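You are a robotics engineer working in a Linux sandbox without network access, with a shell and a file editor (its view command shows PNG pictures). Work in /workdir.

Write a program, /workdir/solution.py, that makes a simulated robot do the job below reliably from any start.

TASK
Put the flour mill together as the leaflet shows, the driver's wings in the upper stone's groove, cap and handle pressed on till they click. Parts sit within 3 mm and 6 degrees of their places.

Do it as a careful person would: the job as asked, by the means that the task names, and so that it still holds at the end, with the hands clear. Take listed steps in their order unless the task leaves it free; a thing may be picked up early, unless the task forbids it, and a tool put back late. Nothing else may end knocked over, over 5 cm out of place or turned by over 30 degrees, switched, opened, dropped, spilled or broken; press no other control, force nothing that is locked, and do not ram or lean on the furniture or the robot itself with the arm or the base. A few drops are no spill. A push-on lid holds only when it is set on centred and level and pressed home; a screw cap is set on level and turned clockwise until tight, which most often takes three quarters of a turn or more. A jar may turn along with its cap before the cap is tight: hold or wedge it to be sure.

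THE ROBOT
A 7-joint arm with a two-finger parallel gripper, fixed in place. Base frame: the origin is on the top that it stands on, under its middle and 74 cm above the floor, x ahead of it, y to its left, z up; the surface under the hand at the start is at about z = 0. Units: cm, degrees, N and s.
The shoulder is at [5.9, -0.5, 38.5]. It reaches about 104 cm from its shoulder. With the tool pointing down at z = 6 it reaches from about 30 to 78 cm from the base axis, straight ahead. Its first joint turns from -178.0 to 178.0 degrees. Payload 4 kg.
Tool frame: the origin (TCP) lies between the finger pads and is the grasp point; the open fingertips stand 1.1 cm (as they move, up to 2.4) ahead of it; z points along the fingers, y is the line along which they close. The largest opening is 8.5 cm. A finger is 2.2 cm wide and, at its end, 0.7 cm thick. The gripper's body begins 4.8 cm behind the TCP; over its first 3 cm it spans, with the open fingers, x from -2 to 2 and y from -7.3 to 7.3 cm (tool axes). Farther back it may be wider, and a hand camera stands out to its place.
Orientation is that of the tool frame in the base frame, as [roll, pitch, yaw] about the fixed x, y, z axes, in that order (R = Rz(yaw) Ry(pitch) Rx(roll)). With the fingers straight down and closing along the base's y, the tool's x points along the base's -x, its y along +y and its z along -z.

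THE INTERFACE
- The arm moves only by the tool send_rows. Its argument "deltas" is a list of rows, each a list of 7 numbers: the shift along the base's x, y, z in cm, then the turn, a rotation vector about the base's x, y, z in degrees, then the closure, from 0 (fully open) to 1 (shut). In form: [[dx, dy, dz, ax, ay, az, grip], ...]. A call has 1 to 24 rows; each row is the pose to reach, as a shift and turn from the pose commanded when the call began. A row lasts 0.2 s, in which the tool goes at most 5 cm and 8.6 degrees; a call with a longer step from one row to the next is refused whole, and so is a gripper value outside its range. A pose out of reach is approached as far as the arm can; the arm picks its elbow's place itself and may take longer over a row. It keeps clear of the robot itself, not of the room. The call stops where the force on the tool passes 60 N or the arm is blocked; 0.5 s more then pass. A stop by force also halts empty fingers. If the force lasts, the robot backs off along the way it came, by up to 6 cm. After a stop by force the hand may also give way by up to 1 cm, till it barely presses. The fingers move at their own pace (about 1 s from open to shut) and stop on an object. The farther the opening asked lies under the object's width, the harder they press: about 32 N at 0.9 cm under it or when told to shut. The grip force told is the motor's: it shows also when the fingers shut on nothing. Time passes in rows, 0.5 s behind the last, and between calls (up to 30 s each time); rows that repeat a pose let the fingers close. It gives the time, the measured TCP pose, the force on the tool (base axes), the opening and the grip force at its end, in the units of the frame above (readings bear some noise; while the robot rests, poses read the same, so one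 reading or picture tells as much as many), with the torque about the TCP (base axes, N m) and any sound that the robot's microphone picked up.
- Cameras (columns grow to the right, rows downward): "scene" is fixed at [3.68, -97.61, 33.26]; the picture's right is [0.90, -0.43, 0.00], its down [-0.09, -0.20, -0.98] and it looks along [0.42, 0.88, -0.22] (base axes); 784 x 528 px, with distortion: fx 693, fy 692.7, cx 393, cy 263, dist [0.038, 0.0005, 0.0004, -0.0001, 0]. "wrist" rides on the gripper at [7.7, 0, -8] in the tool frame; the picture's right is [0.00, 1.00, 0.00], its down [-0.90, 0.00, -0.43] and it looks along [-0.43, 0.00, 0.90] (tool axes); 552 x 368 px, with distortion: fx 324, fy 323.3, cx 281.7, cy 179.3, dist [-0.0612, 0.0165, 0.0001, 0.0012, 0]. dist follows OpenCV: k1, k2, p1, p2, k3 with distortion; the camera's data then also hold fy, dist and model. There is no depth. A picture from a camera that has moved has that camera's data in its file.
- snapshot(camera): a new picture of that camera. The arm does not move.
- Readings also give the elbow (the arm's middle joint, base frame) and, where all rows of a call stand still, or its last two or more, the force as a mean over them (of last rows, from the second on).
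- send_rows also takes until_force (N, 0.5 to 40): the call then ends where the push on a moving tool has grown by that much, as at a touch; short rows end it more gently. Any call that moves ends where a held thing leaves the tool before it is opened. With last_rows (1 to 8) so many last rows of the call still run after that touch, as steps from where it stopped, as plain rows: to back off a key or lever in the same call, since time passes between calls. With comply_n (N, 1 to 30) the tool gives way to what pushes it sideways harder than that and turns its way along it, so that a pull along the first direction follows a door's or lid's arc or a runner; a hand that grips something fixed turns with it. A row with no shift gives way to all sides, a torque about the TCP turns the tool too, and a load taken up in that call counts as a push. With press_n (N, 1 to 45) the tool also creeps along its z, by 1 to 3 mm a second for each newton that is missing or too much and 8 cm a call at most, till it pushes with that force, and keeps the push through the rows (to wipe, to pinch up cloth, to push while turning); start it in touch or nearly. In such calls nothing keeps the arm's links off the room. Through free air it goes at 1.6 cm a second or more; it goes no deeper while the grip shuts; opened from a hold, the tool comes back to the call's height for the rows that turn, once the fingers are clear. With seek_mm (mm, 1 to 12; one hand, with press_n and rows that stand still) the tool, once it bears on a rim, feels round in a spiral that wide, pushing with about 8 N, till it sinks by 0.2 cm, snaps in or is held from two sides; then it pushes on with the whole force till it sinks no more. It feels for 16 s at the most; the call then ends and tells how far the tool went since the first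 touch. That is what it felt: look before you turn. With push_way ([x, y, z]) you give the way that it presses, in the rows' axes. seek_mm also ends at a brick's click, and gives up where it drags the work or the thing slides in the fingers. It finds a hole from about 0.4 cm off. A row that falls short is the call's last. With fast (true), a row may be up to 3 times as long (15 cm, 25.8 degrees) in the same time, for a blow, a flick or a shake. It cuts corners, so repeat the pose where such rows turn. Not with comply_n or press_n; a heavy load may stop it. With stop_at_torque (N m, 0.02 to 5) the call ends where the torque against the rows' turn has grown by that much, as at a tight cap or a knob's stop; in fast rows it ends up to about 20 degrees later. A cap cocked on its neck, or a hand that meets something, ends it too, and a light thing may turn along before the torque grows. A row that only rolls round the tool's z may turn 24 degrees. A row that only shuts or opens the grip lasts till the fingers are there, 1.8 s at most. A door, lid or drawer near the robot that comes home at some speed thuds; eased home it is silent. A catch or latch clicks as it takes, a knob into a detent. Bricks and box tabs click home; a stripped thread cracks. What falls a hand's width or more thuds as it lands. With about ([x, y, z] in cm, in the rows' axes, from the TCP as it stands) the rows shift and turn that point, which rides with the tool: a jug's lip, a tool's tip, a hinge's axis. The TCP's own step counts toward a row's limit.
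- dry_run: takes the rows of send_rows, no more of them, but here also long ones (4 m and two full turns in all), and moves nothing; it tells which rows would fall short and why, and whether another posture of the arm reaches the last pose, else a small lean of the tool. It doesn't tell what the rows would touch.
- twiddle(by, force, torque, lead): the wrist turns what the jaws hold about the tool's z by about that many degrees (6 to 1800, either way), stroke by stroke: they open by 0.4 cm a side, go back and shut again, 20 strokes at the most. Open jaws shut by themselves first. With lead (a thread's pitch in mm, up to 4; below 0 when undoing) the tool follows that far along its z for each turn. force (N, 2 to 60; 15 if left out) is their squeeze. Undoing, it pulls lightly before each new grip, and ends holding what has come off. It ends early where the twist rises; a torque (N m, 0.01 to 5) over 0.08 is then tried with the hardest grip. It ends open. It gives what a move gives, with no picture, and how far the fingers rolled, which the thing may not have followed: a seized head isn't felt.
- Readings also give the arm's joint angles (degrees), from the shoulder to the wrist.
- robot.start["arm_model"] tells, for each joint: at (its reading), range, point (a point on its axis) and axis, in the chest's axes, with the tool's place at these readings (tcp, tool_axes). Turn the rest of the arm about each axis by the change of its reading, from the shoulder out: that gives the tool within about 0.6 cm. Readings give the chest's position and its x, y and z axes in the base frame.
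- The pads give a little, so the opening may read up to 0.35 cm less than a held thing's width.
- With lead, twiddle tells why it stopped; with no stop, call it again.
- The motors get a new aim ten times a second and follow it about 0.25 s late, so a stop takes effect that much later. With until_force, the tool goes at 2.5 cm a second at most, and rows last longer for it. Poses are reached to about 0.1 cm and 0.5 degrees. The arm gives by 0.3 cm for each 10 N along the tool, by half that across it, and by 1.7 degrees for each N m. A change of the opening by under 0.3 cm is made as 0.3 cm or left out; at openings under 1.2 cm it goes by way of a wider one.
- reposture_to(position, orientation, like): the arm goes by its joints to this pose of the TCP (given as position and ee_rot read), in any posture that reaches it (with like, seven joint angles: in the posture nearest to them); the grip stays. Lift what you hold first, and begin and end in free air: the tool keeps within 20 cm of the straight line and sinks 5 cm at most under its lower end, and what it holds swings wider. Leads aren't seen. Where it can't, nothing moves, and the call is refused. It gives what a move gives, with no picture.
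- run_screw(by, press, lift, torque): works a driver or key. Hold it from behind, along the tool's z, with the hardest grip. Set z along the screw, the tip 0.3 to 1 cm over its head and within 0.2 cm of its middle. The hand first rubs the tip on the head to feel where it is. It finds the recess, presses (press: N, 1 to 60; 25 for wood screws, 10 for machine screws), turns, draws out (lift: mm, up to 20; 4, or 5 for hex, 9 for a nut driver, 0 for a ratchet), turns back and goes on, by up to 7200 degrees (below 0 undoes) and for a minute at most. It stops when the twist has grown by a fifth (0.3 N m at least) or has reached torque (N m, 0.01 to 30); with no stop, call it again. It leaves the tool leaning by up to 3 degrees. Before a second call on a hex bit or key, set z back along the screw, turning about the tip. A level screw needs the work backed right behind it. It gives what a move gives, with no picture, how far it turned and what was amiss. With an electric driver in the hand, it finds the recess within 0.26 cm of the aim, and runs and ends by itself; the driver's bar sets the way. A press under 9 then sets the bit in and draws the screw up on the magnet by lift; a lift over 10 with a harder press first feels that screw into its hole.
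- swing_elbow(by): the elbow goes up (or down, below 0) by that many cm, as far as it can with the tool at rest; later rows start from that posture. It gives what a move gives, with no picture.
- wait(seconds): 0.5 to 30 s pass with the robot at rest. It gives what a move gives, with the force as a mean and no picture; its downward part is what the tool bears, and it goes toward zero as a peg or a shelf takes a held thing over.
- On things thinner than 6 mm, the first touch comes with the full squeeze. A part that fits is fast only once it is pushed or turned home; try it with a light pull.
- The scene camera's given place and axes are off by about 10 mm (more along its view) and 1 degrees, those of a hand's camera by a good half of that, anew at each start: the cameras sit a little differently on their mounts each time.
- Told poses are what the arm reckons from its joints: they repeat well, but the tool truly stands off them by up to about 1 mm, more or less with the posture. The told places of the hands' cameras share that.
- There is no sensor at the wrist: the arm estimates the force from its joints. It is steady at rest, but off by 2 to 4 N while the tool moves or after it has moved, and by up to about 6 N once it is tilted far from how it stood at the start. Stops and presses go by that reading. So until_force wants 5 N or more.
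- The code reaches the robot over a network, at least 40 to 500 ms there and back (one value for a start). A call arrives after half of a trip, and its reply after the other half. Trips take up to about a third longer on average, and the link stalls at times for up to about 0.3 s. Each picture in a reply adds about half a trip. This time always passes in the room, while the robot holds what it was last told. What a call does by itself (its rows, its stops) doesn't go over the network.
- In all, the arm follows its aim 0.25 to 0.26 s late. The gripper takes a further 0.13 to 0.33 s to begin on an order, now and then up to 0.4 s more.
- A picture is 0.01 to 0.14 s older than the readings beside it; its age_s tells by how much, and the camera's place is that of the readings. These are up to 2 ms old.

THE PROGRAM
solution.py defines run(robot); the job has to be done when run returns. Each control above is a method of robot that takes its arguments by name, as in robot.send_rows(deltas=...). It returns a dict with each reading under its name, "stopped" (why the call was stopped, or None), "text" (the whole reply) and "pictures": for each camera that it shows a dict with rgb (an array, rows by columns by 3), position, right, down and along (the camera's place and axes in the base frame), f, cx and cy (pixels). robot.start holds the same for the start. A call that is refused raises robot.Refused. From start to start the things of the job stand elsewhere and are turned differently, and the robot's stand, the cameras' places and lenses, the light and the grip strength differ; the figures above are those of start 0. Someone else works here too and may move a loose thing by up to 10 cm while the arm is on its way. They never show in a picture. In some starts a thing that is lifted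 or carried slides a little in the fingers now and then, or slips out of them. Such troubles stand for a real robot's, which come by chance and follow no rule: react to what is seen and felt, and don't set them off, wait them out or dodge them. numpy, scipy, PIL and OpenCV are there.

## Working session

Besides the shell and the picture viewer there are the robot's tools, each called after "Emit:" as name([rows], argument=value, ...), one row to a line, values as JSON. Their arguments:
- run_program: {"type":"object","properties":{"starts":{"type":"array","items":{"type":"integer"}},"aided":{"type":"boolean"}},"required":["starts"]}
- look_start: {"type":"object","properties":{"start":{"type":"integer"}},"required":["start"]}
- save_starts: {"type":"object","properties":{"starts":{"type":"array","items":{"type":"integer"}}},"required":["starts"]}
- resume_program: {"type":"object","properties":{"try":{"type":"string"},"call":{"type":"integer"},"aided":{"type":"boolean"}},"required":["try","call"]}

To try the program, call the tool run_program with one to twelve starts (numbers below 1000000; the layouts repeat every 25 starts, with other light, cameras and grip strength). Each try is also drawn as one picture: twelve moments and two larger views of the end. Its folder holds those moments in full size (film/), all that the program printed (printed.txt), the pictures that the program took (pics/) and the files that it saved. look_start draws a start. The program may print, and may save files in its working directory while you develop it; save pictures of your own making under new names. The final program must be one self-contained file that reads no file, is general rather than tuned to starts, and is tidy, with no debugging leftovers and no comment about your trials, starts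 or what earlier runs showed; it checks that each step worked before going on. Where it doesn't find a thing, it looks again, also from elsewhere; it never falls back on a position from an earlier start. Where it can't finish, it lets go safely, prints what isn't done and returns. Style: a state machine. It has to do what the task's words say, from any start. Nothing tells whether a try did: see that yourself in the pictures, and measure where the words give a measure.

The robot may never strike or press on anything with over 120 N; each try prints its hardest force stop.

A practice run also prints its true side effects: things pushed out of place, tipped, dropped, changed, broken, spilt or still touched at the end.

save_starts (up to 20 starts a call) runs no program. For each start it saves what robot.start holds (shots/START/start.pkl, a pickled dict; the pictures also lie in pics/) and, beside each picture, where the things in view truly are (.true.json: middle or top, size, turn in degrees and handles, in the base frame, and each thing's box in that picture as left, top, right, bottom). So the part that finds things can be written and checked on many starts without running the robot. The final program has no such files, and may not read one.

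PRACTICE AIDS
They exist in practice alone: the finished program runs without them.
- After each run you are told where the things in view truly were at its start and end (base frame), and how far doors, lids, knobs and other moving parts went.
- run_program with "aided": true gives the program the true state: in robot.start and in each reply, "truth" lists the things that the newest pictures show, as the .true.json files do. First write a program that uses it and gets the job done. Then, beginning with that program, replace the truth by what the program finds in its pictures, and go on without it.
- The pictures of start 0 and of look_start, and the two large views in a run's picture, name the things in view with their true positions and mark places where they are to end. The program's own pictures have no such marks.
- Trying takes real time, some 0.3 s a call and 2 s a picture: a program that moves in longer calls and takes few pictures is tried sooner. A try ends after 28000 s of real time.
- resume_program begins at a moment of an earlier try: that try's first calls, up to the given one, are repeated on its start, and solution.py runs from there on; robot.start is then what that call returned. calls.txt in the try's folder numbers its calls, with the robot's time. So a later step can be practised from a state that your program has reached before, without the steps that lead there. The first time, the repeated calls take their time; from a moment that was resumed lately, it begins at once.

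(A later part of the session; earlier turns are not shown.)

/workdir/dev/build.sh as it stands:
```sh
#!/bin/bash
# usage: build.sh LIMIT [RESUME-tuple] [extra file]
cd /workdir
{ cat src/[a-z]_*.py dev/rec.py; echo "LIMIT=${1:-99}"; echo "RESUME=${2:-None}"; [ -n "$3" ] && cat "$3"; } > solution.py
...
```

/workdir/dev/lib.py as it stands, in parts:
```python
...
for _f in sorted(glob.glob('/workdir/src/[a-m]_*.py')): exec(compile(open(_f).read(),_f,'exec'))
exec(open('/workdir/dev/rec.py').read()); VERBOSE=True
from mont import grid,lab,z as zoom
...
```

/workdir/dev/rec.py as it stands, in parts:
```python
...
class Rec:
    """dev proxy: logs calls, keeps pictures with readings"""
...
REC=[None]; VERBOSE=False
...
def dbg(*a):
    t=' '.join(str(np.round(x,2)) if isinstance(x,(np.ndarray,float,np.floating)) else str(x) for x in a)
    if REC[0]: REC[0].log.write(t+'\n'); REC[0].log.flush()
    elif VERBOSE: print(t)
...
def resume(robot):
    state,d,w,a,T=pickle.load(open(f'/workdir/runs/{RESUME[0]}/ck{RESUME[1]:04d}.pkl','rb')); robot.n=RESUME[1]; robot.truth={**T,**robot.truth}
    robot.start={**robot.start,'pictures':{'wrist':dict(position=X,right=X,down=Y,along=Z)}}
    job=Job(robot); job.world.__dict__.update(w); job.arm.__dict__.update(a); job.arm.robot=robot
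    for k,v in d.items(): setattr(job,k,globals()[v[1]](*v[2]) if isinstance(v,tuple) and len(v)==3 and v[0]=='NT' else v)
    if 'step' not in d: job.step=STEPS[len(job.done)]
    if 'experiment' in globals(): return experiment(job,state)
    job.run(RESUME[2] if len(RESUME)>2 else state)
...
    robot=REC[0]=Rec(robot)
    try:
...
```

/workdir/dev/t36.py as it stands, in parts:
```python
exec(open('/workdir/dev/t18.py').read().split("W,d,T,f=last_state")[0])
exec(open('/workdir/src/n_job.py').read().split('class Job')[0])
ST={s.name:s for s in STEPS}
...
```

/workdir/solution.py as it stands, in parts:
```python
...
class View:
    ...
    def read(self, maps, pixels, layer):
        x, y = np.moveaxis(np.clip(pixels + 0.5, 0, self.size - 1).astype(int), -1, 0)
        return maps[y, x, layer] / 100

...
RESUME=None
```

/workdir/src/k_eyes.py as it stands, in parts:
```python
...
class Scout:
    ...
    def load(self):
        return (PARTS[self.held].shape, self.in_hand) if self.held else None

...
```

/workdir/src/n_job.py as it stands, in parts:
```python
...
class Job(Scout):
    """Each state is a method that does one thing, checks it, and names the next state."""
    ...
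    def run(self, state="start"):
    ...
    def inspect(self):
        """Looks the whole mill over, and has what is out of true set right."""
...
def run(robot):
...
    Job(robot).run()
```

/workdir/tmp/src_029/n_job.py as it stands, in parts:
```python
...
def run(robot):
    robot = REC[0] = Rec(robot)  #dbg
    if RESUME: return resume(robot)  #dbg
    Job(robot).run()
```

Emit:
run_program(starts=[0,1,2,3,4,5,6,7,8,9,11,12], aided=true)

```text
start 0: the program crashed; ended at 246 s after 93 calls; force stops 0; side effects: none; picture: runs/030_start0/film.png
truly, at the start (base frame, cm): flour mill housing middle [51.8, -12.3, 3.5], turned 39.0 degrees; bed stone middle [39.0, -34.7, 2.1], turned 135.0 degrees; runner stone middle [29.1, -43.5, 2.1], turned 49.0 degrees; wooden hoop middle [15.0, -24.5, 3.4], turned -156.0 degrees; flour drawer middle [31.4, -20.1, 2.9], turned 120.0 degrees; spindle middle [67.5, 19.4, 8.8], turned 45.0 degrees; winged driver middle [70.4, -5.1, 2.2], turned -32.0 degrees; short spring middle [83.7, 9.4, 2.6], turned 114.0 degrees; hopper middle [60.8, 7.8, 3.3], turned 45.0 degrees; bearing bar middle [77.5, -1.9, 1.5], turned -76.0 degrees; mill crank middle [77.8, 9.9, 2.5], turned 45.0 degrees; crank handle middle [87.8, 3.3, 2.1], turned -103.0 degrees; spindle cap middle [74.8, 14.7, 2.0], turned 37.0 degrees; flour mill leaflet middle [34.4, 11.0, 13.3], turned 45.0 degrees; hopper board middle [71.1, 7.4, 1.9], turned 45.0 degrees
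truly, at the end (base frame, cm): flour mill housing middle [51.8, -12.3, 3.5], turned 39.0 degrees; bed stone middle [39.0, -34.7, 2.1], turned 135.0 degrees; runner stone middle [29.1, -43.5, 2.1], turned 49.0 degrees; wooden hoop middle [15.0, -24.5, 3.4], turned -156.0 degrees; flour drawer middle [31.4, -20.1, 2.9], turned 120.0 degrees; spindle middle [67.5, 19.4, 8.8], turned 45.0 degrees; winged driver middle [70.4, -5.1, 2.2], turned -32.0 degrees; short spring middle [83.7, 9.4, 2.6], turned 114.0 degrees; hopper middle [60.8, 7.8, 3.3], turned 45.0 degrees; bearing bar middle [77.5, -1.9, 1.5], turned -76.0 degrees; mill crank middle [77.8, 9.9, 2.5], turned 45.0 degrees; crank handle middle [87.8, 3.3, 2.1], turned -103.0 degrees; spindle cap middle [74.8, 14.7, 2.0], turned 37.0 degrees; millstone board middle [31.3, -33.0, 0.5], turned 43.0 degrees; flour mill leaflet middle [34.4, 11.0, 13.3], turned 45.0 degrees
Traceback (most recent call last):
  File "solution.py", line 2124, in run
    Job(robot).run()
    ~~~~~~~~~~~~~~^^
  File "solution.py", line 1626, in run
    state = getattr(self, state)()
  File "solution.py", line 1685, in locate
    if not (name in self.world.at and self.measure(name) > enough or self.find(name)):
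                                      ~~~~~~~~~~~~^^^^^^
  File "solution.py", line 1524, in measure
    score, at = search(part, [centre[:2]], views, floor, 2.0, shape.radius < 10)
                                                              ^^^^^
NameError: name 'shape' is not defined. Did you mean: 'Shape'?

start 1: the program crashed; ended at 254 s after 94 calls; force stops 0; side effects: none; picture: runs/030_start1/film.png
truly, at the start (base frame, cm): flour mill housing middle [50.2, -11.1, 3.5], turned 40.0 degrees; bed stone middle [44.4, -33.4, 2.1], turned 41.0 degrees; runner stone middle [35.0, -48.3, 2.1], turned -171.0 degrees; wooden hoop middle [16.4, -26.4, 3.5], turned 159.0 degrees; flour drawer middle [33.2, -20.6, 2.9], turned -39.0 degrees; spindle middle [67.5, 19.4, 8.8], turned 45.0 degrees; winged driver middle [77.4, -2.4, 2.2], turned 153.0 degrees; short spring middle [76.0, 14.1, 2.6], turned -51.0 degrees; hopper middle [60.8, 7.8, 3.3], turned 45.0 degrees; bearing bar middle [71.5, -8.1, 1.5], turned 164.0 degrees; mill crank middle [89.9, 1.2, 1.0], turned 45.0 degrees; crank handle middle [81.0, 3.2, 3.3], turned 45.0 degrees; spindle cap middle [73.2, 9.8, 2.0], turned -178.0 degrees; millstone board middle [33.6, -31.6, 0.5], turned 41.0 degrees
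truly, at the end (base frame, cm): flour mill housing middle [50.2, -11.1, 3.5], turned 40.0 degrees; bed stone middle [44.4, -33.4, 2.1], turned 41.0 degrees; runner stone middle [35.0, -48.3, 2.1], turned -171.0 degrees; wooden hoop middle [16.4, -26.4, 3.5], turned 159.0 degrees; flour drawer middle [33.2, -20.6, 2.9], turned -39.0 degrees; spindle middle [67.5, 19.4, 8.8], turned 45.0 degrees; winged driver middle [77.4, -2.4, 2.2], turned 153.0 degrees; short spring middle [76.0, 14.1, 2.6], turned -51.0 degrees; hopper middle [60.8, 7.8, 3.3], turned 45.0 degrees; bearing bar middle [71.5, -8.1, 1.5], turned 164.0 degrees; mill crank middle [89.9, 1.2, 1.0], turned 45.0 degrees; crank handle middle [81.0, 3.2, 3.3], turned 45.0 degrees; spindle cap middle [73.2, 9.8, 2.0], turned -178.0 degrees; millstone board middle [33.6, -31.6, 0.5], turned 41.0 degrees
Traceback (most recent call last):
  File "solution.py", line 2124, in run
    Job(robot).run()
    ~~~~~~~~~~~~~~^^
  File "solution.py", line 1626, in run
    state = getattr(self, state)()
  File "solution.py", line 1685, in locate
    if not (name in self.world.at and self.measure(name) > enough or self.find(name)):
                                      ~~~~~~~~~~~~^^^^^^
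  File "solution.py", line 1524, in measure
    score, at = search(part, [centre[:2]], views, floor, 2.0, shape.radius < 10)
                                                              ^^^^^
NameError: name 'shape' is not defined. Did you mean: 'Shape'?

start 2: the program crashed; ended at 240 s after 96 calls; force stops 0; side effects: none; picture: runs/030_start2/film.png
truly, at the start (base frame, cm): flour mill housing middle [53.6, -11.7, 3.5], turned 49.0 degrees; bed stone middle [48.0, -32.6, 2.1], turned -168.0 degrees; runner stone middle [29.7, -42.8, 2.1], turned -53.0 degrees; wooden hoop middle [16.5, -22.4, 3.4], turned -32.0 degrees; flour drawer middle [36.0, -20.3, 2.9], turned 37.0 degrees; spindle middle [67.5, 19.4, 8.8], turned 45.0 degrees; winged driver middle [67.5, -0.4, 2.2], turned 45.0 degrees; short spring middle [78.1, 6.0, 2.6], turned 117.0 degrees; hopper middle [60.8, 7.8, 3.3], turned 45.0 degrees; bearing bar middle [73.8, -4.0, 1.9], turned 45.0 degrees; mill crank middle [81.1, 11.6, 2.5], turned 147.0 degrees; crank handle middle [71.2, 10.2, 2.2], turned 46.0 degrees; spindle cap middle [87.5, 4.8, 2.0], turned 24.0 degrees; millstone board middle [33.9, -29.9, 0.5], turned 37.0 degrees; flour mill leaflet middle [34.0, 11.5, 13.3], turned 43.0 degrees; hopper board middle [71.1, 7.4, 1.9], turned 45.0 degrees
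truly, at the end (base frame, cm): flour mill housing middle [53.6, -11.7, 3.5], turned 49.0 degrees; bed stone middle [48.0, -32.6, 2.1], turned -168.0 degrees; runner stone middle [29.7, -42.8, 2.1], turned -53.0 degrees; wooden hoop middle [16.5, -22.4, 3.4], turned -32.0 degrees; flour drawer middle [36.0, -20.3, 2.9], turned 37.0 degrees; spindle middle [67.5, 19.4, 8.8], turned 45.0 degrees; winged driver middle [67.5, -0.4, 2.2], turned 45.0 degrees; hopper middle [60.8, 7.8, 3.3], turned 45.0 degrees; bearing bar middle [73.8, -4.0, 1.9], turned 45.0 degrees; mill crank middle [81.1, 11.6, 2.5], turned 147.0 degrees; spindle cap middle [87.5, 4.8, 2.0], turned 24.0 degrees; millstone board middle [33.9, -29.9, 0.5], turned 37.0 degrees; flour mill leaflet middle [34.0, 11.5, 13.3], turned 43.0 degrees
Traceback (most recent call last):
  File "solution.py", line 2124, in run
    Job(robot).run()
    ~~~~~~~~~~~~~~^^
  File "solution.py", line 1626, in run
    state = getattr(self, state)()
  File "solution.py", line 1685, in locate
    if not (name in self.world.at and self.measure(name) > enough or self.find(name)):
                                      ~~~~~~~~~~~~^^^^^^
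  File "solution.py", line 1524, in measure
    score, at = search(part, [centre[:2]], views, floor, 2.0, shape.radius < 10)
                                                              ^^^^^
NameError: name 'shape' is not defined. Did you mean: 'Shape'?

start 3: the program crashed; ended at 242 s after 93 calls; force stops 0; side effects: none; picture: runs/030_start3/film.png
truly, at the start (base frame, cm): flour mill housing middle [55.7, 6.2, 3.5], turned 135.0 degrees; bed stone middle [76.5, -4.1, 2.1], turned 145.0 degrees; runner stone middle [87.5, -21.1, 2.1], turned -93.0 degrees; wooden hoop middle [67.3, -29.5, 3.7], turned -44.0 degrees; flour drawer middle [61.9, -10.7, 2.9], turned -55.0 degrees; spindle middle [23.4, 17.4, 8.8], turned 138.0 degrees; winged driver middle [46.2, 17.1, 2.2], turned 162.0 degrees; short spring middle [38.1, 29.2, 2.6], turned -97.0 degrees; hopper middle [35.4, 11.3, 3.3], turned 138.0 degrees; bearing bar middle [42.5, 25.1, 1.9], turned 50.0 degrees; mill crank middle [32.3, 28.1, 2.5], turned 138.0 degrees; crank handle middle [26.0, 26.6, 2.2], turned -160.0 degrees; spindle cap middle [43.0, 36.5, 1.4], turned 73.0 degrees; flour mill leaflet middle [33.1, -17.4, 13.3], turned 136.0 degrees; hopper board middle [35.2, 21.6, 1.9], turned 138.0 degrees; millstone board middle [72.5, -15.9, 0.5], turned 135.0 degrees
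truly, at the end (base frame, cm): flour mill housing middle [55.7, 6.2, 3.5], turned 135.0 degrees; bed stone middle [76.5, -4.1, 2.1], turned 145.0 degrees; runner stone middle [87.5, -21.1, 2.1], turned -93.0 degrees; wooden hoop middle [67.3, -29.5, 3.7], turned -44.0 degrees; flour drawer middle [61.9, -10.7, 2.9], turned -55.0 degrees; spindle middle [23.4, 17.4, 8.8], turned 138.0 degrees; winged driver middle [46.2, 17.1, 2.2], turned 162.0 degrees; short spring middle [38.1, 29.2, 2.6], turned -97.0 degrees; hopper middle [35.4, 11.3, 3.3], turned 138.0 degrees; bearing bar middle [42.5, 25.1, 1.9], turned 50.0 degrees; mill crank middle [32.3, 28.1, 2.5], turned 138.0 degrees; crank handle middle [26.0, 26.6, 2.2], turned -160.0 degrees; spindle cap middle [43.0, 36.5, 1.4], turned 73.0 degrees; millstone board middle [72.5, -15.9, 0.5], turned 135.0 degrees; flour mill leaflet middle [33.1, -17.4, 13.3], turned 136.0 degrees
Traceback (most recent call last):
  File "solution.py", line 2124, in run
    Job(robot).run()
    ~~~~~~~~~~~~~~^^
  File "solution.py", line 1626, in run
    state = getattr(self, state)()
  File "solution.py", line 1685, in locate
    if not (name in self.world.at and self.measure(name) > enough or self.find(name)):
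                                      ~~~~~~~~~~~~^^^^^^
  File "solution.py", line 1524, in measure
    score, at = search(part, [centre[:2]], views, floor, 2.0, shape.radius < 10)
                                                              ^^^^^
NameError: name 'shape' is not defined. Did you mean: 'Shape'?

start 4: the program crashed; ended at 242 s after 93 calls; force stops 0; side effects: none; picture: runs/030_start4/film.png
truly, at the start (base frame, cm): flour mill housing middle [57.0, 8.3, 3.5], turned 132.0 degrees; bed stone middle [77.2, 3.6, 2.1], turned -85.0 degrees; runner stone middle [95.3, -12.1, 1.9], turned 129.0 degrees; wooden hoop middle [76.2, -24.2, 3.7], turned 54.0 degrees; flour drawer middle [66.4, -9.2, 2.9], turned -54.0 degrees; spindle middle [26.5, 21.6, 8.8], turned 135.0 degrees; winged driver middle [45.7, 23.1, 2.2], turned 68.0 degrees; short spring middle [35.4, 26.3, 2.6], turned -6.0 degrees; hopper middle [38.2, 14.8, 3.3], turned 135.0 degrees; bearing bar middle [50.0, 27.8, 1.9], turned 135.0 degrees; mill crank middle [36.0, 31.8, 2.5], turned 135.0 degrees; crank handle middle [41.6, 49.4, 1.2], turned -83.0 degrees; spindle cap middle [30.2, 28.2, 2.0], turned 122.0 degrees; hopper board middle [38.5, 25.1, 1.9], turned 135.0 degrees
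truly, at the end (base frame, cm): flour mill housing middle [57.0, 8.3, 3.5], turned 132.0 degrees; bed stone middle [77.2, 3.6, 2.1], turned -85.0 degrees; runner stone middle [95.3, -12.1, 1.9], turned 129.0 degrees; wooden hoop middle [76.2, -24.2, 3.7], turned 54.0 degrees; flour drawer middle [66.4, -9.2, 2.9], turned -54.0 degrees; spindle middle [26.5, 21.6, 8.8], turned 135.0 degrees; winged driver middle [45.7, 23.1, 2.2], turned 68.0 degrees; short spring middle [35.4, 26.3, 2.6], turned -6.0 degrees; hopper middle [38.2, 14.8, 3.3], turned 135.0 degrees; bearing bar middle [50.0, 27.8, 1.9], turned 135.0 degrees; mill crank middle [36.0, 31.8, 2.5], turned 135.0 degrees; crank handle middle [41.6, 49.4, 1.2], turned -83.0 degrees; spindle cap middle [30.2, 28.2, 2.0], turned 122.0 degrees; millstone board middle [74.6, -12.0, 0.5], turned 133.0 degrees; plunger board middle [61.2, -9.5, -20.3], turned 135.0 degrees; flour mill leaflet middle [38.1, -15.0, 13.3], turned 137.0 degrees
truly, parts that move: bakery box left inner wall turns from 90 (shut) to 0 (open) degrees: -0 at the start, -0 to -0 on the way, -0 at the end
Traceback (most recent call last):
  File "solution.py", line 2124, in run
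    Job(robot).run()
    ~~~~~~~~~~~~~~^^
  File "solution.py", line 1626, in run
    state = getattr(self, state)()
  File "solution.py", line 1685, in locate
    if not (name in self.world.at and self.measure(name) > enough or self.find(name)):
                                      ~~~~~~~~~~~~^^^^^^
  File "solution.py", line 1524, in measure
    score, at = search(part, [centre[:2]], views, floor, 2.0, shape.radius < 10)
                                                              ^^^^^
NameError: name 'shape' is not defined. Did you mean: 'Shape'?

start 5: the program crashed; ended at 252 s after 93 calls; force stops 0; side effects: none; picture: runs/030_start5/film.png
truly, at the start (base frame, cm): flour mill housing middle [53.0, 10.9, 3.5], turned 137.0 degrees; bed stone middle [76.9, 6.9, 2.1], turned -51.0 degrees; runner stone middle [90.3, -4.1, 2.1], turned 45.0 degrees; wooden hoop middle [72.1, -19.6, 3.7], turned -131.0 degrees; flour drawer middle [63.7, -7.5, 2.9], turned -51.0 degrees; spindle middle [23.0, 25.1, 8.8], turned 135.0 degrees; winged driver middle [42.8, 25.1, 2.2], turned 135.0 degrees; short spring middle [25.6, 34.5, 2.6], turned -125.0 degrees; hopper middle [34.6, 18.4, 3.3], turned 135.0 degrees; bearing bar middle [46.5, 31.3, 1.9], turned 135.0 degrees; mill crank middle [32.5, 35.4, 2.5], turned 135.0 degrees; crank handle middle [43.7, 40.4, 2.2], turned -178.0 degrees; spindle cap middle [34.4, 41.6, 2.0], turned -129.0 degrees; flour mill leaflet middle [36.4, -11.3, 13.3], turned 137.0 degrees; hopper board middle [35.0, 28.6, 1.9], turned 135.0 degrees
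truly, at the end (base frame, cm): flour mill housing middle [53.0, 10.9, 3.5], turned 137.0 degrees; bed stone middle [76.9, 6.9, 2.1], turned -51.0 degrees; runner stone middle [90.3, -4.1, 2.1], turned 45.0 degrees; wooden hoop middle [72.1, -19.6, 3.7], turned -131.0 degrees; flour drawer middle [63.7, -7.5, 2.9], turned -51.0 degrees; spindle middle [23.0, 25.1, 8.8], turned 135.0 degrees; winged driver middle [42.8, 25.1, 2.2], turned 135.0 degrees; short spring middle [25.6, 34.5, 2.6], turned -125.0 degrees; hopper middle [34.6, 18.4, 3.3], turned 135.0 degrees; bearing bar middle [46.5, 31.3, 1.9], turned 135.0 degrees; mill crank middle [32.5, 35.4, 2.5], turned 135.0 degrees; crank handle middle [43.7, 40.4, 2.2], turned -178.0 degrees; spindle cap middle [34.4, 41.6, 2.0], turned -129.0 degrees; millstone board middle [72.9, -6.7, 0.5], turned 135.0 degrees; flour mill leaflet middle [36.4, -11.3, 13.3], turned 137.0 degrees; bakery box left front ear middle [50.7, 18.1, -21.9], turned to -0.0 degrees (shut 90.0, open 0.0)
truly, parts that move: bakery box left front ear turns from 90 (shut) to 0 (open) degrees: -0 at the start, -0 to -0 on the way, -0 at the end
Traceback (most recent call last):
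  File "solution.py", line 2124, in run
    Job(robot).run()
    ~~~~~~~~~~~~~~^^
  File "solution.py", line 1626, in run
    state = getattr(self, state)()
  File "solution.py", line 1685, in locate
    if not (name in self.world.at and self.measure(name) > enough or self.find(name)):
                                      ~~~~~~~~~~~~^^^^^^
  File "solution.py", line 1524, in measure
    score, at = search(part, [centre[:2]], views, floor, 2.0, shape.radius < 10)
                                                              ^^^^^
NameError: name 'shape' is not defined. Did you mean: 'Shape'?

start 6: the program crashed; ended at 254 s after 94 calls; force stops 0; side effects: none; picture: runs/030_start6/film.png
truly, at the start (base frame, cm): flour mill housing middle [53.8, 2.9, 3.5], turned 135.0 degrees; bed stone middle [72.4, -3.0, 2.1], turned -56.0 degrees; runner stone middle [90.4, -16.0, 2.1], turned 7.0 degrees; wooden hoop middle [76.8, -25.2, 3.7], turned 157.0 degrees; flour drawer middle [60.9, -12.6, 2.9], turned 89.0 degrees; spindle middle [23.0, 18.0, 8.8], turned 135.0 degrees; winged driver middle [42.8, 18.0, 2.2], turned 135.0 degrees; short spring middle [28.2, 27.7, 2.6], turned -75.0 degrees; hopper middle [34.6, 11.3, 3.3], turned 135.0 degrees; bearing bar middle [49.5, 21.0, 1.4], turned 141.0 degrees; mill crank middle [40.9, 39.3, 2.1], turned 164.0 degrees; crank handle middle [45.6, 34.7, 1.6], turned 102.0 degrees; spindle cap middle [33.9, 32.4, 2.0], turned 89.0 degrees; flour mill leaflet middle [38.7, -22.6, 13.3], turned 134.0 degrees; millstone board middle [73.6, -14.6, 0.5], turned 129.0 degrees
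truly, at the end (base frame, cm): flour mill housing middle [53.8, 2.9, 3.5], turned 135.0 degrees; bed stone middle [72.4, -3.0, 2.1], turned -56.0 degrees; runner stone middle [90.4, -16.0, 2.1], turned 7.0 degrees; wooden hoop middle [76.8, -25.2, 3.7], turned 157.0 degrees; flour drawer middle [60.9, -12.6, 2.9], turned 89.0 degrees; spindle middle [23.0, 18.0, 8.8], turned 135.0 degrees; winged driver middle [42.8, 18.0, 2.2], turned 135.0 degrees; short spring middle [28.2, 27.7, 2.6], turned -75.0 degrees; hopper middle [34.6, 11.3, 3.3], turned 135.0 degrees; bearing bar middle [49.5, 21.0, 1.4], turned 141.0 degrees; mill crank middle [40.9, 39.3, 2.1], turned 164.0 degrees; crank handle middle [45.6, 34.7, 1.6], turned 102.0 degrees; spindle cap middle [33.9, 32.4, 2.0], turned 89.0 degrees; millstone board middle [73.6, -14.6, 0.5], turned 129.0 degrees; flour mill leaflet middle [38.7, -22.6, 13.3], turned 134.0 degrees; hopper board middle [35.0, 21.6, 1.9], turned 135.0 degrees
Traceback (most recent call last):
  File "solution.py", line 2124, in run
    Job(robot).run()
    ~~~~~~~~~~~~~~^^
  File "solution.py", line 1626, in run
    state = getattr(self, state)()
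  File "solution.py", line 1685, in locate
    if not (name in self.world.at and self.measure(name) > enough or self.find(name)):
                                      ~~~~~~~~~~~~^^^^^^
  File "solution.py", line 1524, in measure
    score, at = search(part, [centre[:2]], views, floor, 2.0, shape.radius < 10)
                                                              ^^^^^
NameError: name 'shape' is not defined. Did you mean: 'Shape'?

start 7: the program crashed; ended at 245 s after 92 calls; force stops 0; side effects: none; picture: runs/030_start7/film.png
truly, at the start (base frame, cm): flour mill housing middle [53.3, 11.3, 3.5], turned 131.0 degrees; bed stone middle [76.9, 6.6, 2.1], turned 106.0 degrees; runner stone middle [88.1, -2.1, 2.0], turned 138.0 degrees; wooden hoop middle [71.5, -28.5, 3.3], turned 108.0 degrees; flour drawer middle [62.6, -3.1, 2.9], turned -146.0 degrees; spindle middle [23.0, 25.1, 8.8], turned 135.0 degrees; winged driver middle [42.8, 25.1, 2.2], turned 135.0 degrees; short spring middle [28.3, 34.5, 2.6], turned -44.0 degrees; hopper middle [32.4, 20.2, 3.3], turned -56.0 degrees; bearing bar middle [49.4, 32.7, 1.9], turned 138.0 degrees; mill crank middle [37.3, 34.4, 2.5], turned 48.0 degrees; crank handle middle [44.7, 46.0, 1.2], turned -12.0 degrees; spindle cap middle [39.0, 30.1, 2.0], turned 132.0 degrees; flour mill leaflet middle [34.0, -9.1, 13.3], turned 134.0 degrees; millstone board middle [72.5, -8.8, 0.5], turned 135.0 degrees
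truly, at the end (base frame, cm): flour mill housing middle [53.3, 11.3, 3.5], turned 131.0 degrees; bed stone middle [76.9, 6.6, 2.1], turned 106.0 degrees; runner stone middle [88.1, -2.1, 2.0], turned 138.0 degrees; wooden hoop middle [71.5, -28.5, 3.3], turned 108.0 degrees; flour drawer middle [62.6, -3.1, 2.9], turned -146.0 degrees; spindle middle [23.0, 25.1, 8.8], turned 135.0 degrees; winged driver middle [42.8, 25.1, 2.2], turned 135.0 degrees; short spring middle [28.3, 34.5, 2.6], turned -44.0 degrees; hopper middle [32.4, 20.2, 3.3], turned -56.0 degrees; bearing bar middle [49.4, 32.7, 1.9], turned 138.0 degrees; mill crank middle [37.3, 34.4, 2.5], turned 48.0 degrees; crank handle middle [44.7, 46.0, 1.2], turned -12.0 degrees; spindle cap middle [39.0, 30.1, 2.0], turned 132.0 degrees; millstone board middle [72.5, -8.8, 0.5], turned 135.0 degrees; flour mill leaflet middle [34.0, -9.1, 13.3], turned 134.0 degrees; hopper board middle [35.0, 28.6, 1.9], turned 135.0 degrees
Traceback (most recent call last):
  File "solution.py", line 2124, in run
    Job(robot).run()
    ~~~~~~~~~~~~~~^^
  File "solution.py", line 1626, in run
    state = getattr(self, state)()
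  File "solution.py", line 1685, in locate
    if not (name in self.world.at and self.measure(name) > enough or self.find(name)):
                                      ~~~~~~~~~~~~^^^^^^
  File "solution.py", line 1524, in measure
    score, at = search(part, [centre[:2]], views, floor, 2.0, shape.radius < 10)
                                                              ^^^^^
NameError: name 'shape' is not defined. Did you mean: 'Shape'?

start 8: the program crashed; ended at 273 s after 91 calls; force stops 0; side effects: none; picture: runs/030_start8/film.png
truly, at the start (base frame, cm): flour mill housing middle [58.1, 7.8, 3.5], turned 137.0 degrees; bed stone middle [74.3, 0.2, 2.1], turned 135.0 degrees; runner stone middle [90.4, -9.7, 2.1], turned 136.0 degrees; wooden hoop middle [81.2, -26.9, 3.7], turned -124.0 degrees; flour drawer middle [63.1, -12.9, 2.9], turned -117.0 degrees; spindle middle [26.5, 21.6, 8.8], turned 135.0 degrees; winged driver middle [48.4, 19.5, 2.2], turned 105.0 degrees; short spring middle [40.2, 25.1, 2.6], turned 32.0 degrees; hopper middle [38.2, 14.9, 3.3], turned 135.0 degrees; bearing bar middle [53.9, 30.3, 1.9], turned -51.0 degrees; mill crank middle [36.0, 31.8, 2.5], turned 135.0 degrees; crank handle middle [43.2, 43.2, 1.7], turned 93.0 degrees; spindle cap middle [45.7, 38.6, 2.0], turned -116.0 degrees; flour mill leaflet middle [36.1, -12.6, 13.3], turned 133.0 degrees; millstone board middle [76.5, -14.0, 0.5], turned 136.0 degrees
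truly, at the end (base frame, cm): flour mill housing middle [58.1, 7.8, 3.5], turned 137.0 degrees; bed stone middle [74.3, 0.2, 2.1], turned 135.0 degrees; runner stone middle [90.4, -9.7, 2.1], turned 136.0 degrees; wooden hoop middle [81.2, -26.9, 3.7], turned -124.0 degrees; flour drawer middle [63.1, -12.9, 2.9], turned -117.0 degrees; spindle middle [26.5, 21.6, 8.8], turned 135.0 degrees; short spring middle [40.2, 25.1, 2.6], turned 32.0 degrees; hopper middle [38.2, 14.9, 3.3], turned 135.0 degrees; bearing bar middle [53.9, 30.3, 1.9], turned -51.0 degrees; mill crank middle [36.0, 31.8, 2.5], turned 135.0 degrees; crank handle middle [43.2, 43.2, 1.7], turned 93.0 degrees; spindle cap middle [45.7, 38.6, 2.0], turned -116.0 degrees; millstone board middle [76.5, -14.0, 0.5], turned 136.0 degrees; flour mill leaflet middle [36.1, -12.6, 13.3], turned 133.0 degrees; hopper board middle [38.5, 25.1, 1.9], turned 135.0 degrees
Traceback (most recent call last):
  File "solution.py", line 2124, in run
    Job(robot).run()
    ~~~~~~~~~~~~~~^^
  File "solution.py", line 1626, in run
    state = getattr(self, state)()
  File "solution.py", line 1685, in locate
    if not (name in self.world.at and self.measure(name) > enough or self.find(name)):
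                                      ~~~~~~~~~~~~^^^^^^
  File "solution.py", line 1524, in measure
    score, at = search(part, [centre[:2]], views, floor, 2.0, shape.radius < 10)
                                                              ^^^^^
NameError: name 'shape' is not defined. Did you mean: 'Shape'?

start 9: the program crashed; ended at 254 s after 91 calls; force stops 0; side effects: none; picture: runs/030_start9/film.png
truly, at the start (base frame, cm): flour mill housing middle [51.2, 10.3, 3.5], turned 138.0 degrees; bed stone middle [76.0, 4.4, 2.1], turned 31.0 degrees; runner stone middle [92.4, -8.9, 1.9], turned 29.0 degrees; wooden hoop middle [74.9, -17.5, 3.7], turned -137.0 degrees; flour drawer middle [62.2, -7.3, 2.9], turned 134.0 degrees; spindle middle [23.0, 25.1, 8.8], turned 135.0 degrees; winged driver middle [42.9, 30.3, 2.2], turned 151.0 degrees; short spring middle [33.1, 29.0, 2.6], turned -17.0 degrees; hopper middle [34.6, 18.4, 3.3], turned 135.0 degrees; bearing bar middle [53.7, 28.0, 1.4], turned -30.0 degrees; mill crank middle [27.5, 34.6, 2.5], turned 73.0 degrees; crank handle middle [39.6, 41.1, 2.2], turned -40.0 degrees; spindle cap middle [40.4, 47.0, 1.0], turned 97.0 degrees; hopper board middle [35.0, 28.6, 1.9], turned 135.0 degrees
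truly, at the end (base frame, cm): flour mill housing middle [51.2, 10.3, 3.5], turned 138.0 degrees; bed stone middle [76.0, 4.4, 2.1], turned 31.0 degrees; runner stone middle [92.4, -8.9, 1.9], turned 29.0 degrees; wooden hoop middle [74.9, -17.5, 3.7], turned -137.0 degrees; flour drawer middle [62.2, -7.3, 2.9], turned 134.0 degrees; spindle middle [23.0, 25.1, 8.8], turned 135.0 degrees; winged driver middle [42.9, 30.3, 2.2], turned 151.0 degrees; hopper middle [34.6, 18.4, 3.3], turned 135.0 degrees; bearing bar middle [53.7, 28.0, 1.4], turned -30.0 degrees; mill crank middle [27.5, 34.6, 2.5], turned 73.0 degrees; crank handle middle [39.6, 41.1, 2.2], turned -40.0 degrees; spindle cap middle [40.4, 47.0, 1.0], turned 97.0 degrees; millstone board middle [71.9, -8.4, 0.5], turned 134.0 degrees; flour mill leaflet middle [36.6, -12.5, 13.3], turned 132.0 degrees
Traceback (most recent call last):
  File "solution.py", line 2124, in run
    Job(robot).run()
    ~~~~~~~~~~~~~~^^
  File "solution.py", line 1626, in run
    state = getattr(self, state)()
  File "solution.py", line 1685, in locate
    if not (name in self.world.at and self.measure(name) > enough or self.find(name)):
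                                      ~~~~~~~~~~~~^^^^^^
  File "solution.py", line 1524, in measure
    score, at = search(part, [centre[:2]], views, floor, 2.0, shape.radius < 10)
                                                              ^^^^^
NameError: name 'shape' is not defined. Did you mean: 'Shape'?

start 11: the program crashed; ended at 245 s after 95 calls; force stops 0; side effects: none; picture: runs/030_start11/film.png
truly, at the start (base frame, cm): flour mill housing middle [52.4, -11.3, 3.5], turned 45.0 degrees; bed stone middle [44.5, -33.7, 2.1], turned -116.0 degrees; runner stone middle [25.6, -42.5, 2.1], turned -170.0 degrees; wooden hoop middle [17.9, -25.0, 3.6], turned 133.0 degrees; flour drawer middle [32.2, -16.5, 2.9], turned 112.0 degrees; spindle middle [67.5, 19.4, 8.8], turned 45.0 degrees; winged driver middle [67.7, 14.6, 2.2], turned -136.0 degrees; short spring middle [71.1, 13.1, 2.6], turned 45.0 degrees; hopper middle [59.3, 5.4, 3.3], turned -36.0 degrees; bearing bar middle [71.2, -6.4, 1.9], turned -15.0 degrees; mill crank middle [77.8, 9.9, 2.5], turned 45.0 degrees; crank handle middle [74.9, 17.3, 2.2], turned -178.0 degrees; spindle cap middle [85.7, -1.7, 1.0], turned -168.0 degrees; millstone board middle [33.2, -31.2, 0.5], turned 48.0 degrees
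truly, at the end (base frame, cm): flour mill housing middle [52.4, -11.3, 3.5], turned 45.0 degrees; bed stone middle [44.5, -33.7, 2.1], turned -116.0 degrees; runner stone middle [25.6, -42.5, 2.1], turned -170.0 degrees; wooden hoop middle [17.9, -25.0, 3.6], turned 133.0 degrees; flour drawer middle [32.2, -16.5, 2.9], turned 112.0 degrees; spindle middle [67.5, 19.4, 8.8], turned 45.0 degrees; winged driver middle [67.7, 14.6, 2.2], turned -136.0 degrees; short spring middle [71.1, 13.1, 2.6], turned 45.0 degrees; hopper middle [59.3, 5.4, 3.3], turned -36.0 degrees; bearing bar middle [71.2, -6.4, 1.9], turned -15.0 degrees; mill crank middle [77.8, 9.9, 2.5], turned 45.0 degrees; crank handle middle [74.9, 17.3, 2.2], turned -178.0 degrees; spindle cap middle [85.7, -1.7, 1.0], turned -168.0 degrees; millstone board middle [33.2, -31.2, 0.5], turned 48.0 degrees; heart die middle [17.7, -46.0, -19.6], turned 45.0 degrees
Traceback (most recent call last):
  File "solution.py", line 2124, in run
    Job(robot).run()
    ~~~~~~~~~~~~~~^^
  File "solution.py", line 1626, in run
    state = getattr(self, state)()
  File "solution.py", line 1685, in locate
    if not (name in self.world.at and self.measure(name) > enough or self.find(name)):
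                                      ~~~~~~~~~~~~^^^^^^
  File "solution.py", line 1524, in measure
    score, at = search(part, [centre[:2]], views, floor, 2.0, shape.radius < 10)
                                                              ^^^^^
NameError: name 'shape' is not defined. Did you mean: 'Shape'?

start 12: the program crashed; ended at 230 s after 90 calls; force stops 0; side effects: none; picture: runs/030_start12/film.png
truly, at the start (base frame, cm): flour mill housing middle [52.8, 7.0, 3.5], turned 133.0 degrees; bed stone middle [78.3, -3.4, 2.1], turned -91.0 degrees; runner stone middle [88.6, -14.1, 1.9], turned -65.0 degrees; wooden hoop middle [74.9, -26.4, 3.5], turned -32.0 degrees; flour drawer middle [61.4, -11.4, 2.9], turned 108.0 degrees; spindle middle [23.0, 25.1, 8.8], turned 135.0 degrees; winged driver middle [46.3, 22.4, 2.2], turned 29.0 degrees; short spring middle [29.3, 28.6, 2.6], turned 135.0 degrees; hopper middle [34.6, 18.4, 3.3], turned 135.0 degrees; bearing bar middle [48.4, 35.0, 1.9], turned -50.0 degrees; mill crank middle [30.1, 38.1, 2.5], turned 40.0 degrees; crank handle middle [38.7, 43.1, 2.2], turned -61.0 degrees; spindle cap middle [41.1, 32.7, 2.0], turned 109.0 degrees; flour mill leaflet middle [36.5, -12.2, 13.3], turned 137.0 degrees; millstone board middle [72.2, -9.1, 0.5], turned 134.0 degrees; hopper board middle [35.0, 28.6, 1.9], turned 135.0 degrees
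truly, at the end (base frame, cm): flour mill housing middle [52.8, 7.0, 3.5], turned 133.0 degrees; bed stone middle [78.3, -3.4, 2.1], turned -91.0 degrees; runner stone middle [88.6, -14.1, 1.9], turned -65.0 degrees; wooden hoop middle [74.9, -26.4, 3.5], turned -32.0 degrees; flour drawer middle [61.4, -11.4, 2.9], turned 108.0 degrees; winged driver middle [46.3, 22.4, 2.2], turned 29.0 degrees; hopper middle [34.6, 18.4, 3.3], turned 135.0 degrees; bearing bar middle [48.4, 35.0, 1.9], turned -50.0 degrees; mill crank middle [30.1, 38.1, 2.5], turned 40.0 degrees; crank handle middle [38.7, 43.1, 2.2], turned -61.0 degrees; spindle cap middle [41.1, 32.7, 2.0], turned 109.0 degrees; millstone board middle [72.2, -9.1, 0.5], turned 134.0 degrees; flour mill leaflet middle [36.5, -12.2, 13.3], turned 137.0 degrees
Traceback (most recent call last):
  File "solution.py", line 2124, in run
    Job(robot).run()
    ~~~~~~~~~~~~~~^^
  File "solution.py", line 1626, in run
    state = getattr(self, state)()
  File "solution.py", line 1685, in locate
    if not (name in self.world.at and self.measure(name) > enough or self.find(name)):
                                      ~~~~~~~~~~~~^^^^^^
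  File "solution.py", line 1524, in measure
    score, at = search(part, [centre[:2]], views, floor, 2.0, shape.radius < 10)
                                                              ^^^^^
NameError: name 'shape' is not defined. Did you mean: 'Shape'?
```

```bash
cd /workdir && sed -i 's/views, floor, 2.0, shape.radius < 10)/views, floor, 2.0, name != "housing")/' src/k_eyes.py && cat > dev/lint.py <<'E'
import sys,dis,builtins,ast,re
src=open(sys.argv[1]).read(); g={}; code=compile(src,'s','exec'); exec(code,g); bad=0
def walk(c):
    global bad
    for i in dis.get_instructions(c):
        if i.opname in('LOAD_GLOBAL',) and i.argval not in g and not hasattr(builtins,i.argval) and i.argval not in ('experiment',): print('undefined',i.argval,'in',c.co_name,i.positions.lineno); bad=1
    for k in c.co_consts:
        if hasattr(k,'co_code'): walk(k)
walk(code)
tree=ast.parse(src); stored={n.attr for n in ast.walk(tree) if isinstance(n,ast.Attribute) and isinstance(n.ctx,ast.Store)}|{n.name for n in ast.walk(tree) if isinstance(n,ast.FunctionDef)}
for n in ast.walk(tree):
    if isinstance(n,ast.Attribute) and isinstance(n.ctx,ast.Load) and n.attr not in stored and not n.attr.startswith('__'):
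        v=n.value; owner=v.id if isinstance(v,ast.Name) else v.attr if isinstance(v,ast.Attribute) else ''
        if owner in('self','world','arm','shape','part','view'): print('attr?',owner,n.attr,n.lineno); bad=1
# states named exist
for m in re.findall(r'return "([a-z_]+)"',src):
    if m!='end' and not hasattr(g['Job'],m): print('state?',m); bad=1
# arity of calls to module functions
import inspect
for n in ast.walk(tree):
    if isinstance(n,ast.Call) and not any(isinstance(a,ast.Starred) for a in n.args) and all(k.arg for k in n.keywords):
        f=None; extra=[]
        if isinstance(n.func,ast.Name): f=g.get(n.func.id)
        elif isinstance(n.func,ast.Attribute):
            v=n.func.value; owner=v.id if isinstance(v,ast.Name) else v.attr if isinstance(v,ast.Attribute) else ''
            for cl in {'self':('Job','Arm','World','View','Site','Shape'),'arm':('Arm',),'world':('World',),'view':('View',)}.get(owner,()):
                if inspect.isfunction(getattr(g[cl],n.func.attr,None)) and f is None and sum(hasattr(g[c],n.func.attr) for c in ('Job','Arm','World','View','Site','Shape'))==1: f=getattr(g[cl],n.func.attr); extra=[0]
        if inspect.isfunction(f):
            try: inspect.signature(f).bind(*extra,*n.args,**{k.arg:0 for k in n.keywords})
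            except TypeError as e: print('arity?',ast.unparse(n.func),n.lineno,e)
if len(sys.argv)>2:
    used={n.id for n in ast.walk(tree) if isinstance(n,ast.Name) and isinstance(n.ctx,ast.Load)}|{n.attr for n in ast.walk(tree) if isinstance(n,ast.Attribute) and isinstance(n.ctx,ast.Load)}|set(re.findall(r'"(\w+)"',src))
    print('unused:',[k for k in list(g)+sorted(stored) if k not in used and not k.startswith('__') and k!='run'])
    for f in ast.walk(tree):
        if isinstance(f,ast.FunctionDef):
            st={n.id for n in ast.walk(f) if isinstance(n,ast.Name) and isinstance(n.ctx,ast.Store)}|{a.arg for a in f.args.args}; ld={n.id for n in ast.walk(f) if isinstance(n,ast.Name) and isinstance(n.ctx,ast.Load)}
            if st-ld-{'_','self'}: print('unused local',f.name,st-ld-{'_','self'})
    print('long lines:',[k+1 for k,l in enumerate(src.split('\n')) if len(l)>120])
print('lint done' if not bad else 'LINT FAILED')
E
sed -i 's|^python -c .*|python dev/lint.py solution.py|' dev/build.sh
python - <<'E'
s=open('/workdir/src/n_job.py').read()
s=s.replace('''    robot = REC[0] = Rec(robot)  #dbg
    if RESUME: return resume(robot)  #dbg
''','''    return dev_run(robot)  #dbg
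''')
open('/workdir/src/n_job.py','w').write(s)
open('/workdir/dev/rec.py','a').write('''def dev_run(robot):
    import traceback
    robot=REC[0]=Rec(robot)
    try:
        if RESUME: resume(robot)
        elif 'dev_main' in globals(): dev_main(robot)
        else: Job(robot).run()
    except Exception as e:
        dbg('!! CRASH',traceback.format_exc()); print('CRASH',repr(e)[:80])
''')
E
dev/build.sh 99; grep -h "^mount\|^leaflet\|^socket\|\*\*\*" runs/030_start*/log.txt | grep -v "^seek leaflet\|^seek housing" | sed 's/at \[.*ERR/ERR/' | cut -c1-130 | grep -v '^leaflet'; for s in 0 1 2 3 4 5 6 7 8 9 11 12; do python - <<E
import pickle,glob
st,d,w,a,T=pickle.load(open(sorted(glob.glob('runs/030_start$s/ck*'))[-1],'rb')); print($s,len(w['at']),len(w['boards']),end=' | ')
E
done
```

```text
undefined dev_main in dev_run 2198
LINT FAILED
mount [-0.69  0.2   0.82  0.01  0.28 -0.04] [0.65] ERR [-0.03 -0.01  0.01] y0.2 t0
socket [0.37 0.13 0.12 0.13 0.13 0.12 0.16 0.13] ERR [ 0.08  0.14 -0.06] y0.0 t0
mount [-0.09  0.12  0.28 -0.4   0.82 -0.25] [0.66] ERR [ 0.01 -0.09  0.01] y0.0 t0
socket [0.36 0.13 0.15 0.09 0.11 0.12 0.15 0.16] ERR [ 0.28 -0.05 -0.08] y-0.3 t0
mount [-0.41  0.07  1.14 -0.32 -0.13  0.31] [0.63] ERR [ 0.04 -0.05  0.01] y0.1 t0
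socket [0.38 0.13 0.12 0.11 0.12 0.11 0.1  0.11] ERR [ 0.13  0.16 -0.11] y0.1 t0
mount [ 0.29 -0.04 -0.14 -0.71 -0.33 -0.3 ] [0.68] ERR [-0.1   0.02  0.01] y0.8 t0
socket [0.18 0.12 0.16 0.09 0.37 0.17 0.11 0.08] ERR [ 0.11 -0.05 -0.11] y0.1 t0
mount [-0.75 -0.04  1.47 -0.18 -0.15 -0.26] [0.62] ERR [ 0.08 -0.05  0.01] y0.3 t0
socket [0.35 0.12 0.15 0.13 0.11 0.09 0.16 0.11] ERR [-0.01  0.09 -0.18] y-0.2 t0
mount [-0.43  0.62  1.22 -0.25 -0.04 -0.12] [0.64] ERR [ 0.09 -0.02  0.02] y-0.0 t0
socket [0.39 0.14 0.1  0.14 0.08 0.09 0.11 0.13] ERR [-0.05 -0.08 -0.14] y0.4 t0
mount [-0.35  0.05 -0.24 -0.21  0.49 -0.01] [0.63] ERR [0.03 0.05 0.01] y0.3 t0
socket [0.4  0.12 0.14 0.13 0.1  0.08 0.11 0.1 ] ERR [ 0.   -0.01 -0.13] y0.1 t0
mount [-0.2   0.13  1.33  0.55 -0.59 -0.35] [0.64] ERR [-0.13  0.13  0.01] y-0.1 t0
socket [0.36 0.12 0.12 0.15 0.14 0.12 0.17 0.12] ERR [-0.2   0.16 -0.08] y0.0 t0
mount [-0.38 -0.7   0.65 -0.25 -0.09 -0.47] [0.65] ERR [0.02 0.05 0.01] y0.1 t0
socket [0.43 0.14 0.16 0.1  0.11 0.09 0.14 0.16] ERR [-0.05  0.14 -0.18] y0.0 t0
mount [-0.3   0.28  0.37  0.15  0.21 -0.09] [0.65] ERR [ 0.01 -0.06  0.01] y-0.6 t0
socket [0.43 0.1  0.11 0.09 0.11 0.12 0.14 0.12] ERR [-0.01  0.13 -0.02] y-0.1 t0
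mount [-0.37  0.46  0.   -0.14  0.21  0.19] [0.65] ERR [0.13 0.09 0.01] y0.4 t0
socket [0.43 0.13 0.09 0.12 0.14 0.1  0.16 0.16] ERR [ 0.06  0.1  -0.14] y-0.0 t0
mount [-0.02  0.02 -0.64 -0.46  0.55 -0.32] [0.64] ERR [0.18 0.02 0.01] y0.1 t0
socket [0.34 0.12 0.12 0.08 0.13 0.1  0.11 0.13] ERR [-0.01 -0.08 -0.14] y0.4 t0
0 17 2 | 1 17 2 | 2 17 2 | 3 17 2 | 4 17 2 | 5 17 2 | 6 17 2 | 7 17 2 | 8 17 2 | 9 17 2 | 11 17 2 | 12 17 2 | 
```

```bash
cd /workdir && sed -i "s/('experiment',)/('experiment','dev_main')/" dev/lint.py && dev/build.sh 99; rm -rf runs/030_start*/pics runs/030_start*/film; df -h /workdir | tail -1
```

```text
lint done
/dev/vda        252G  5.7G   76G   7% /
```

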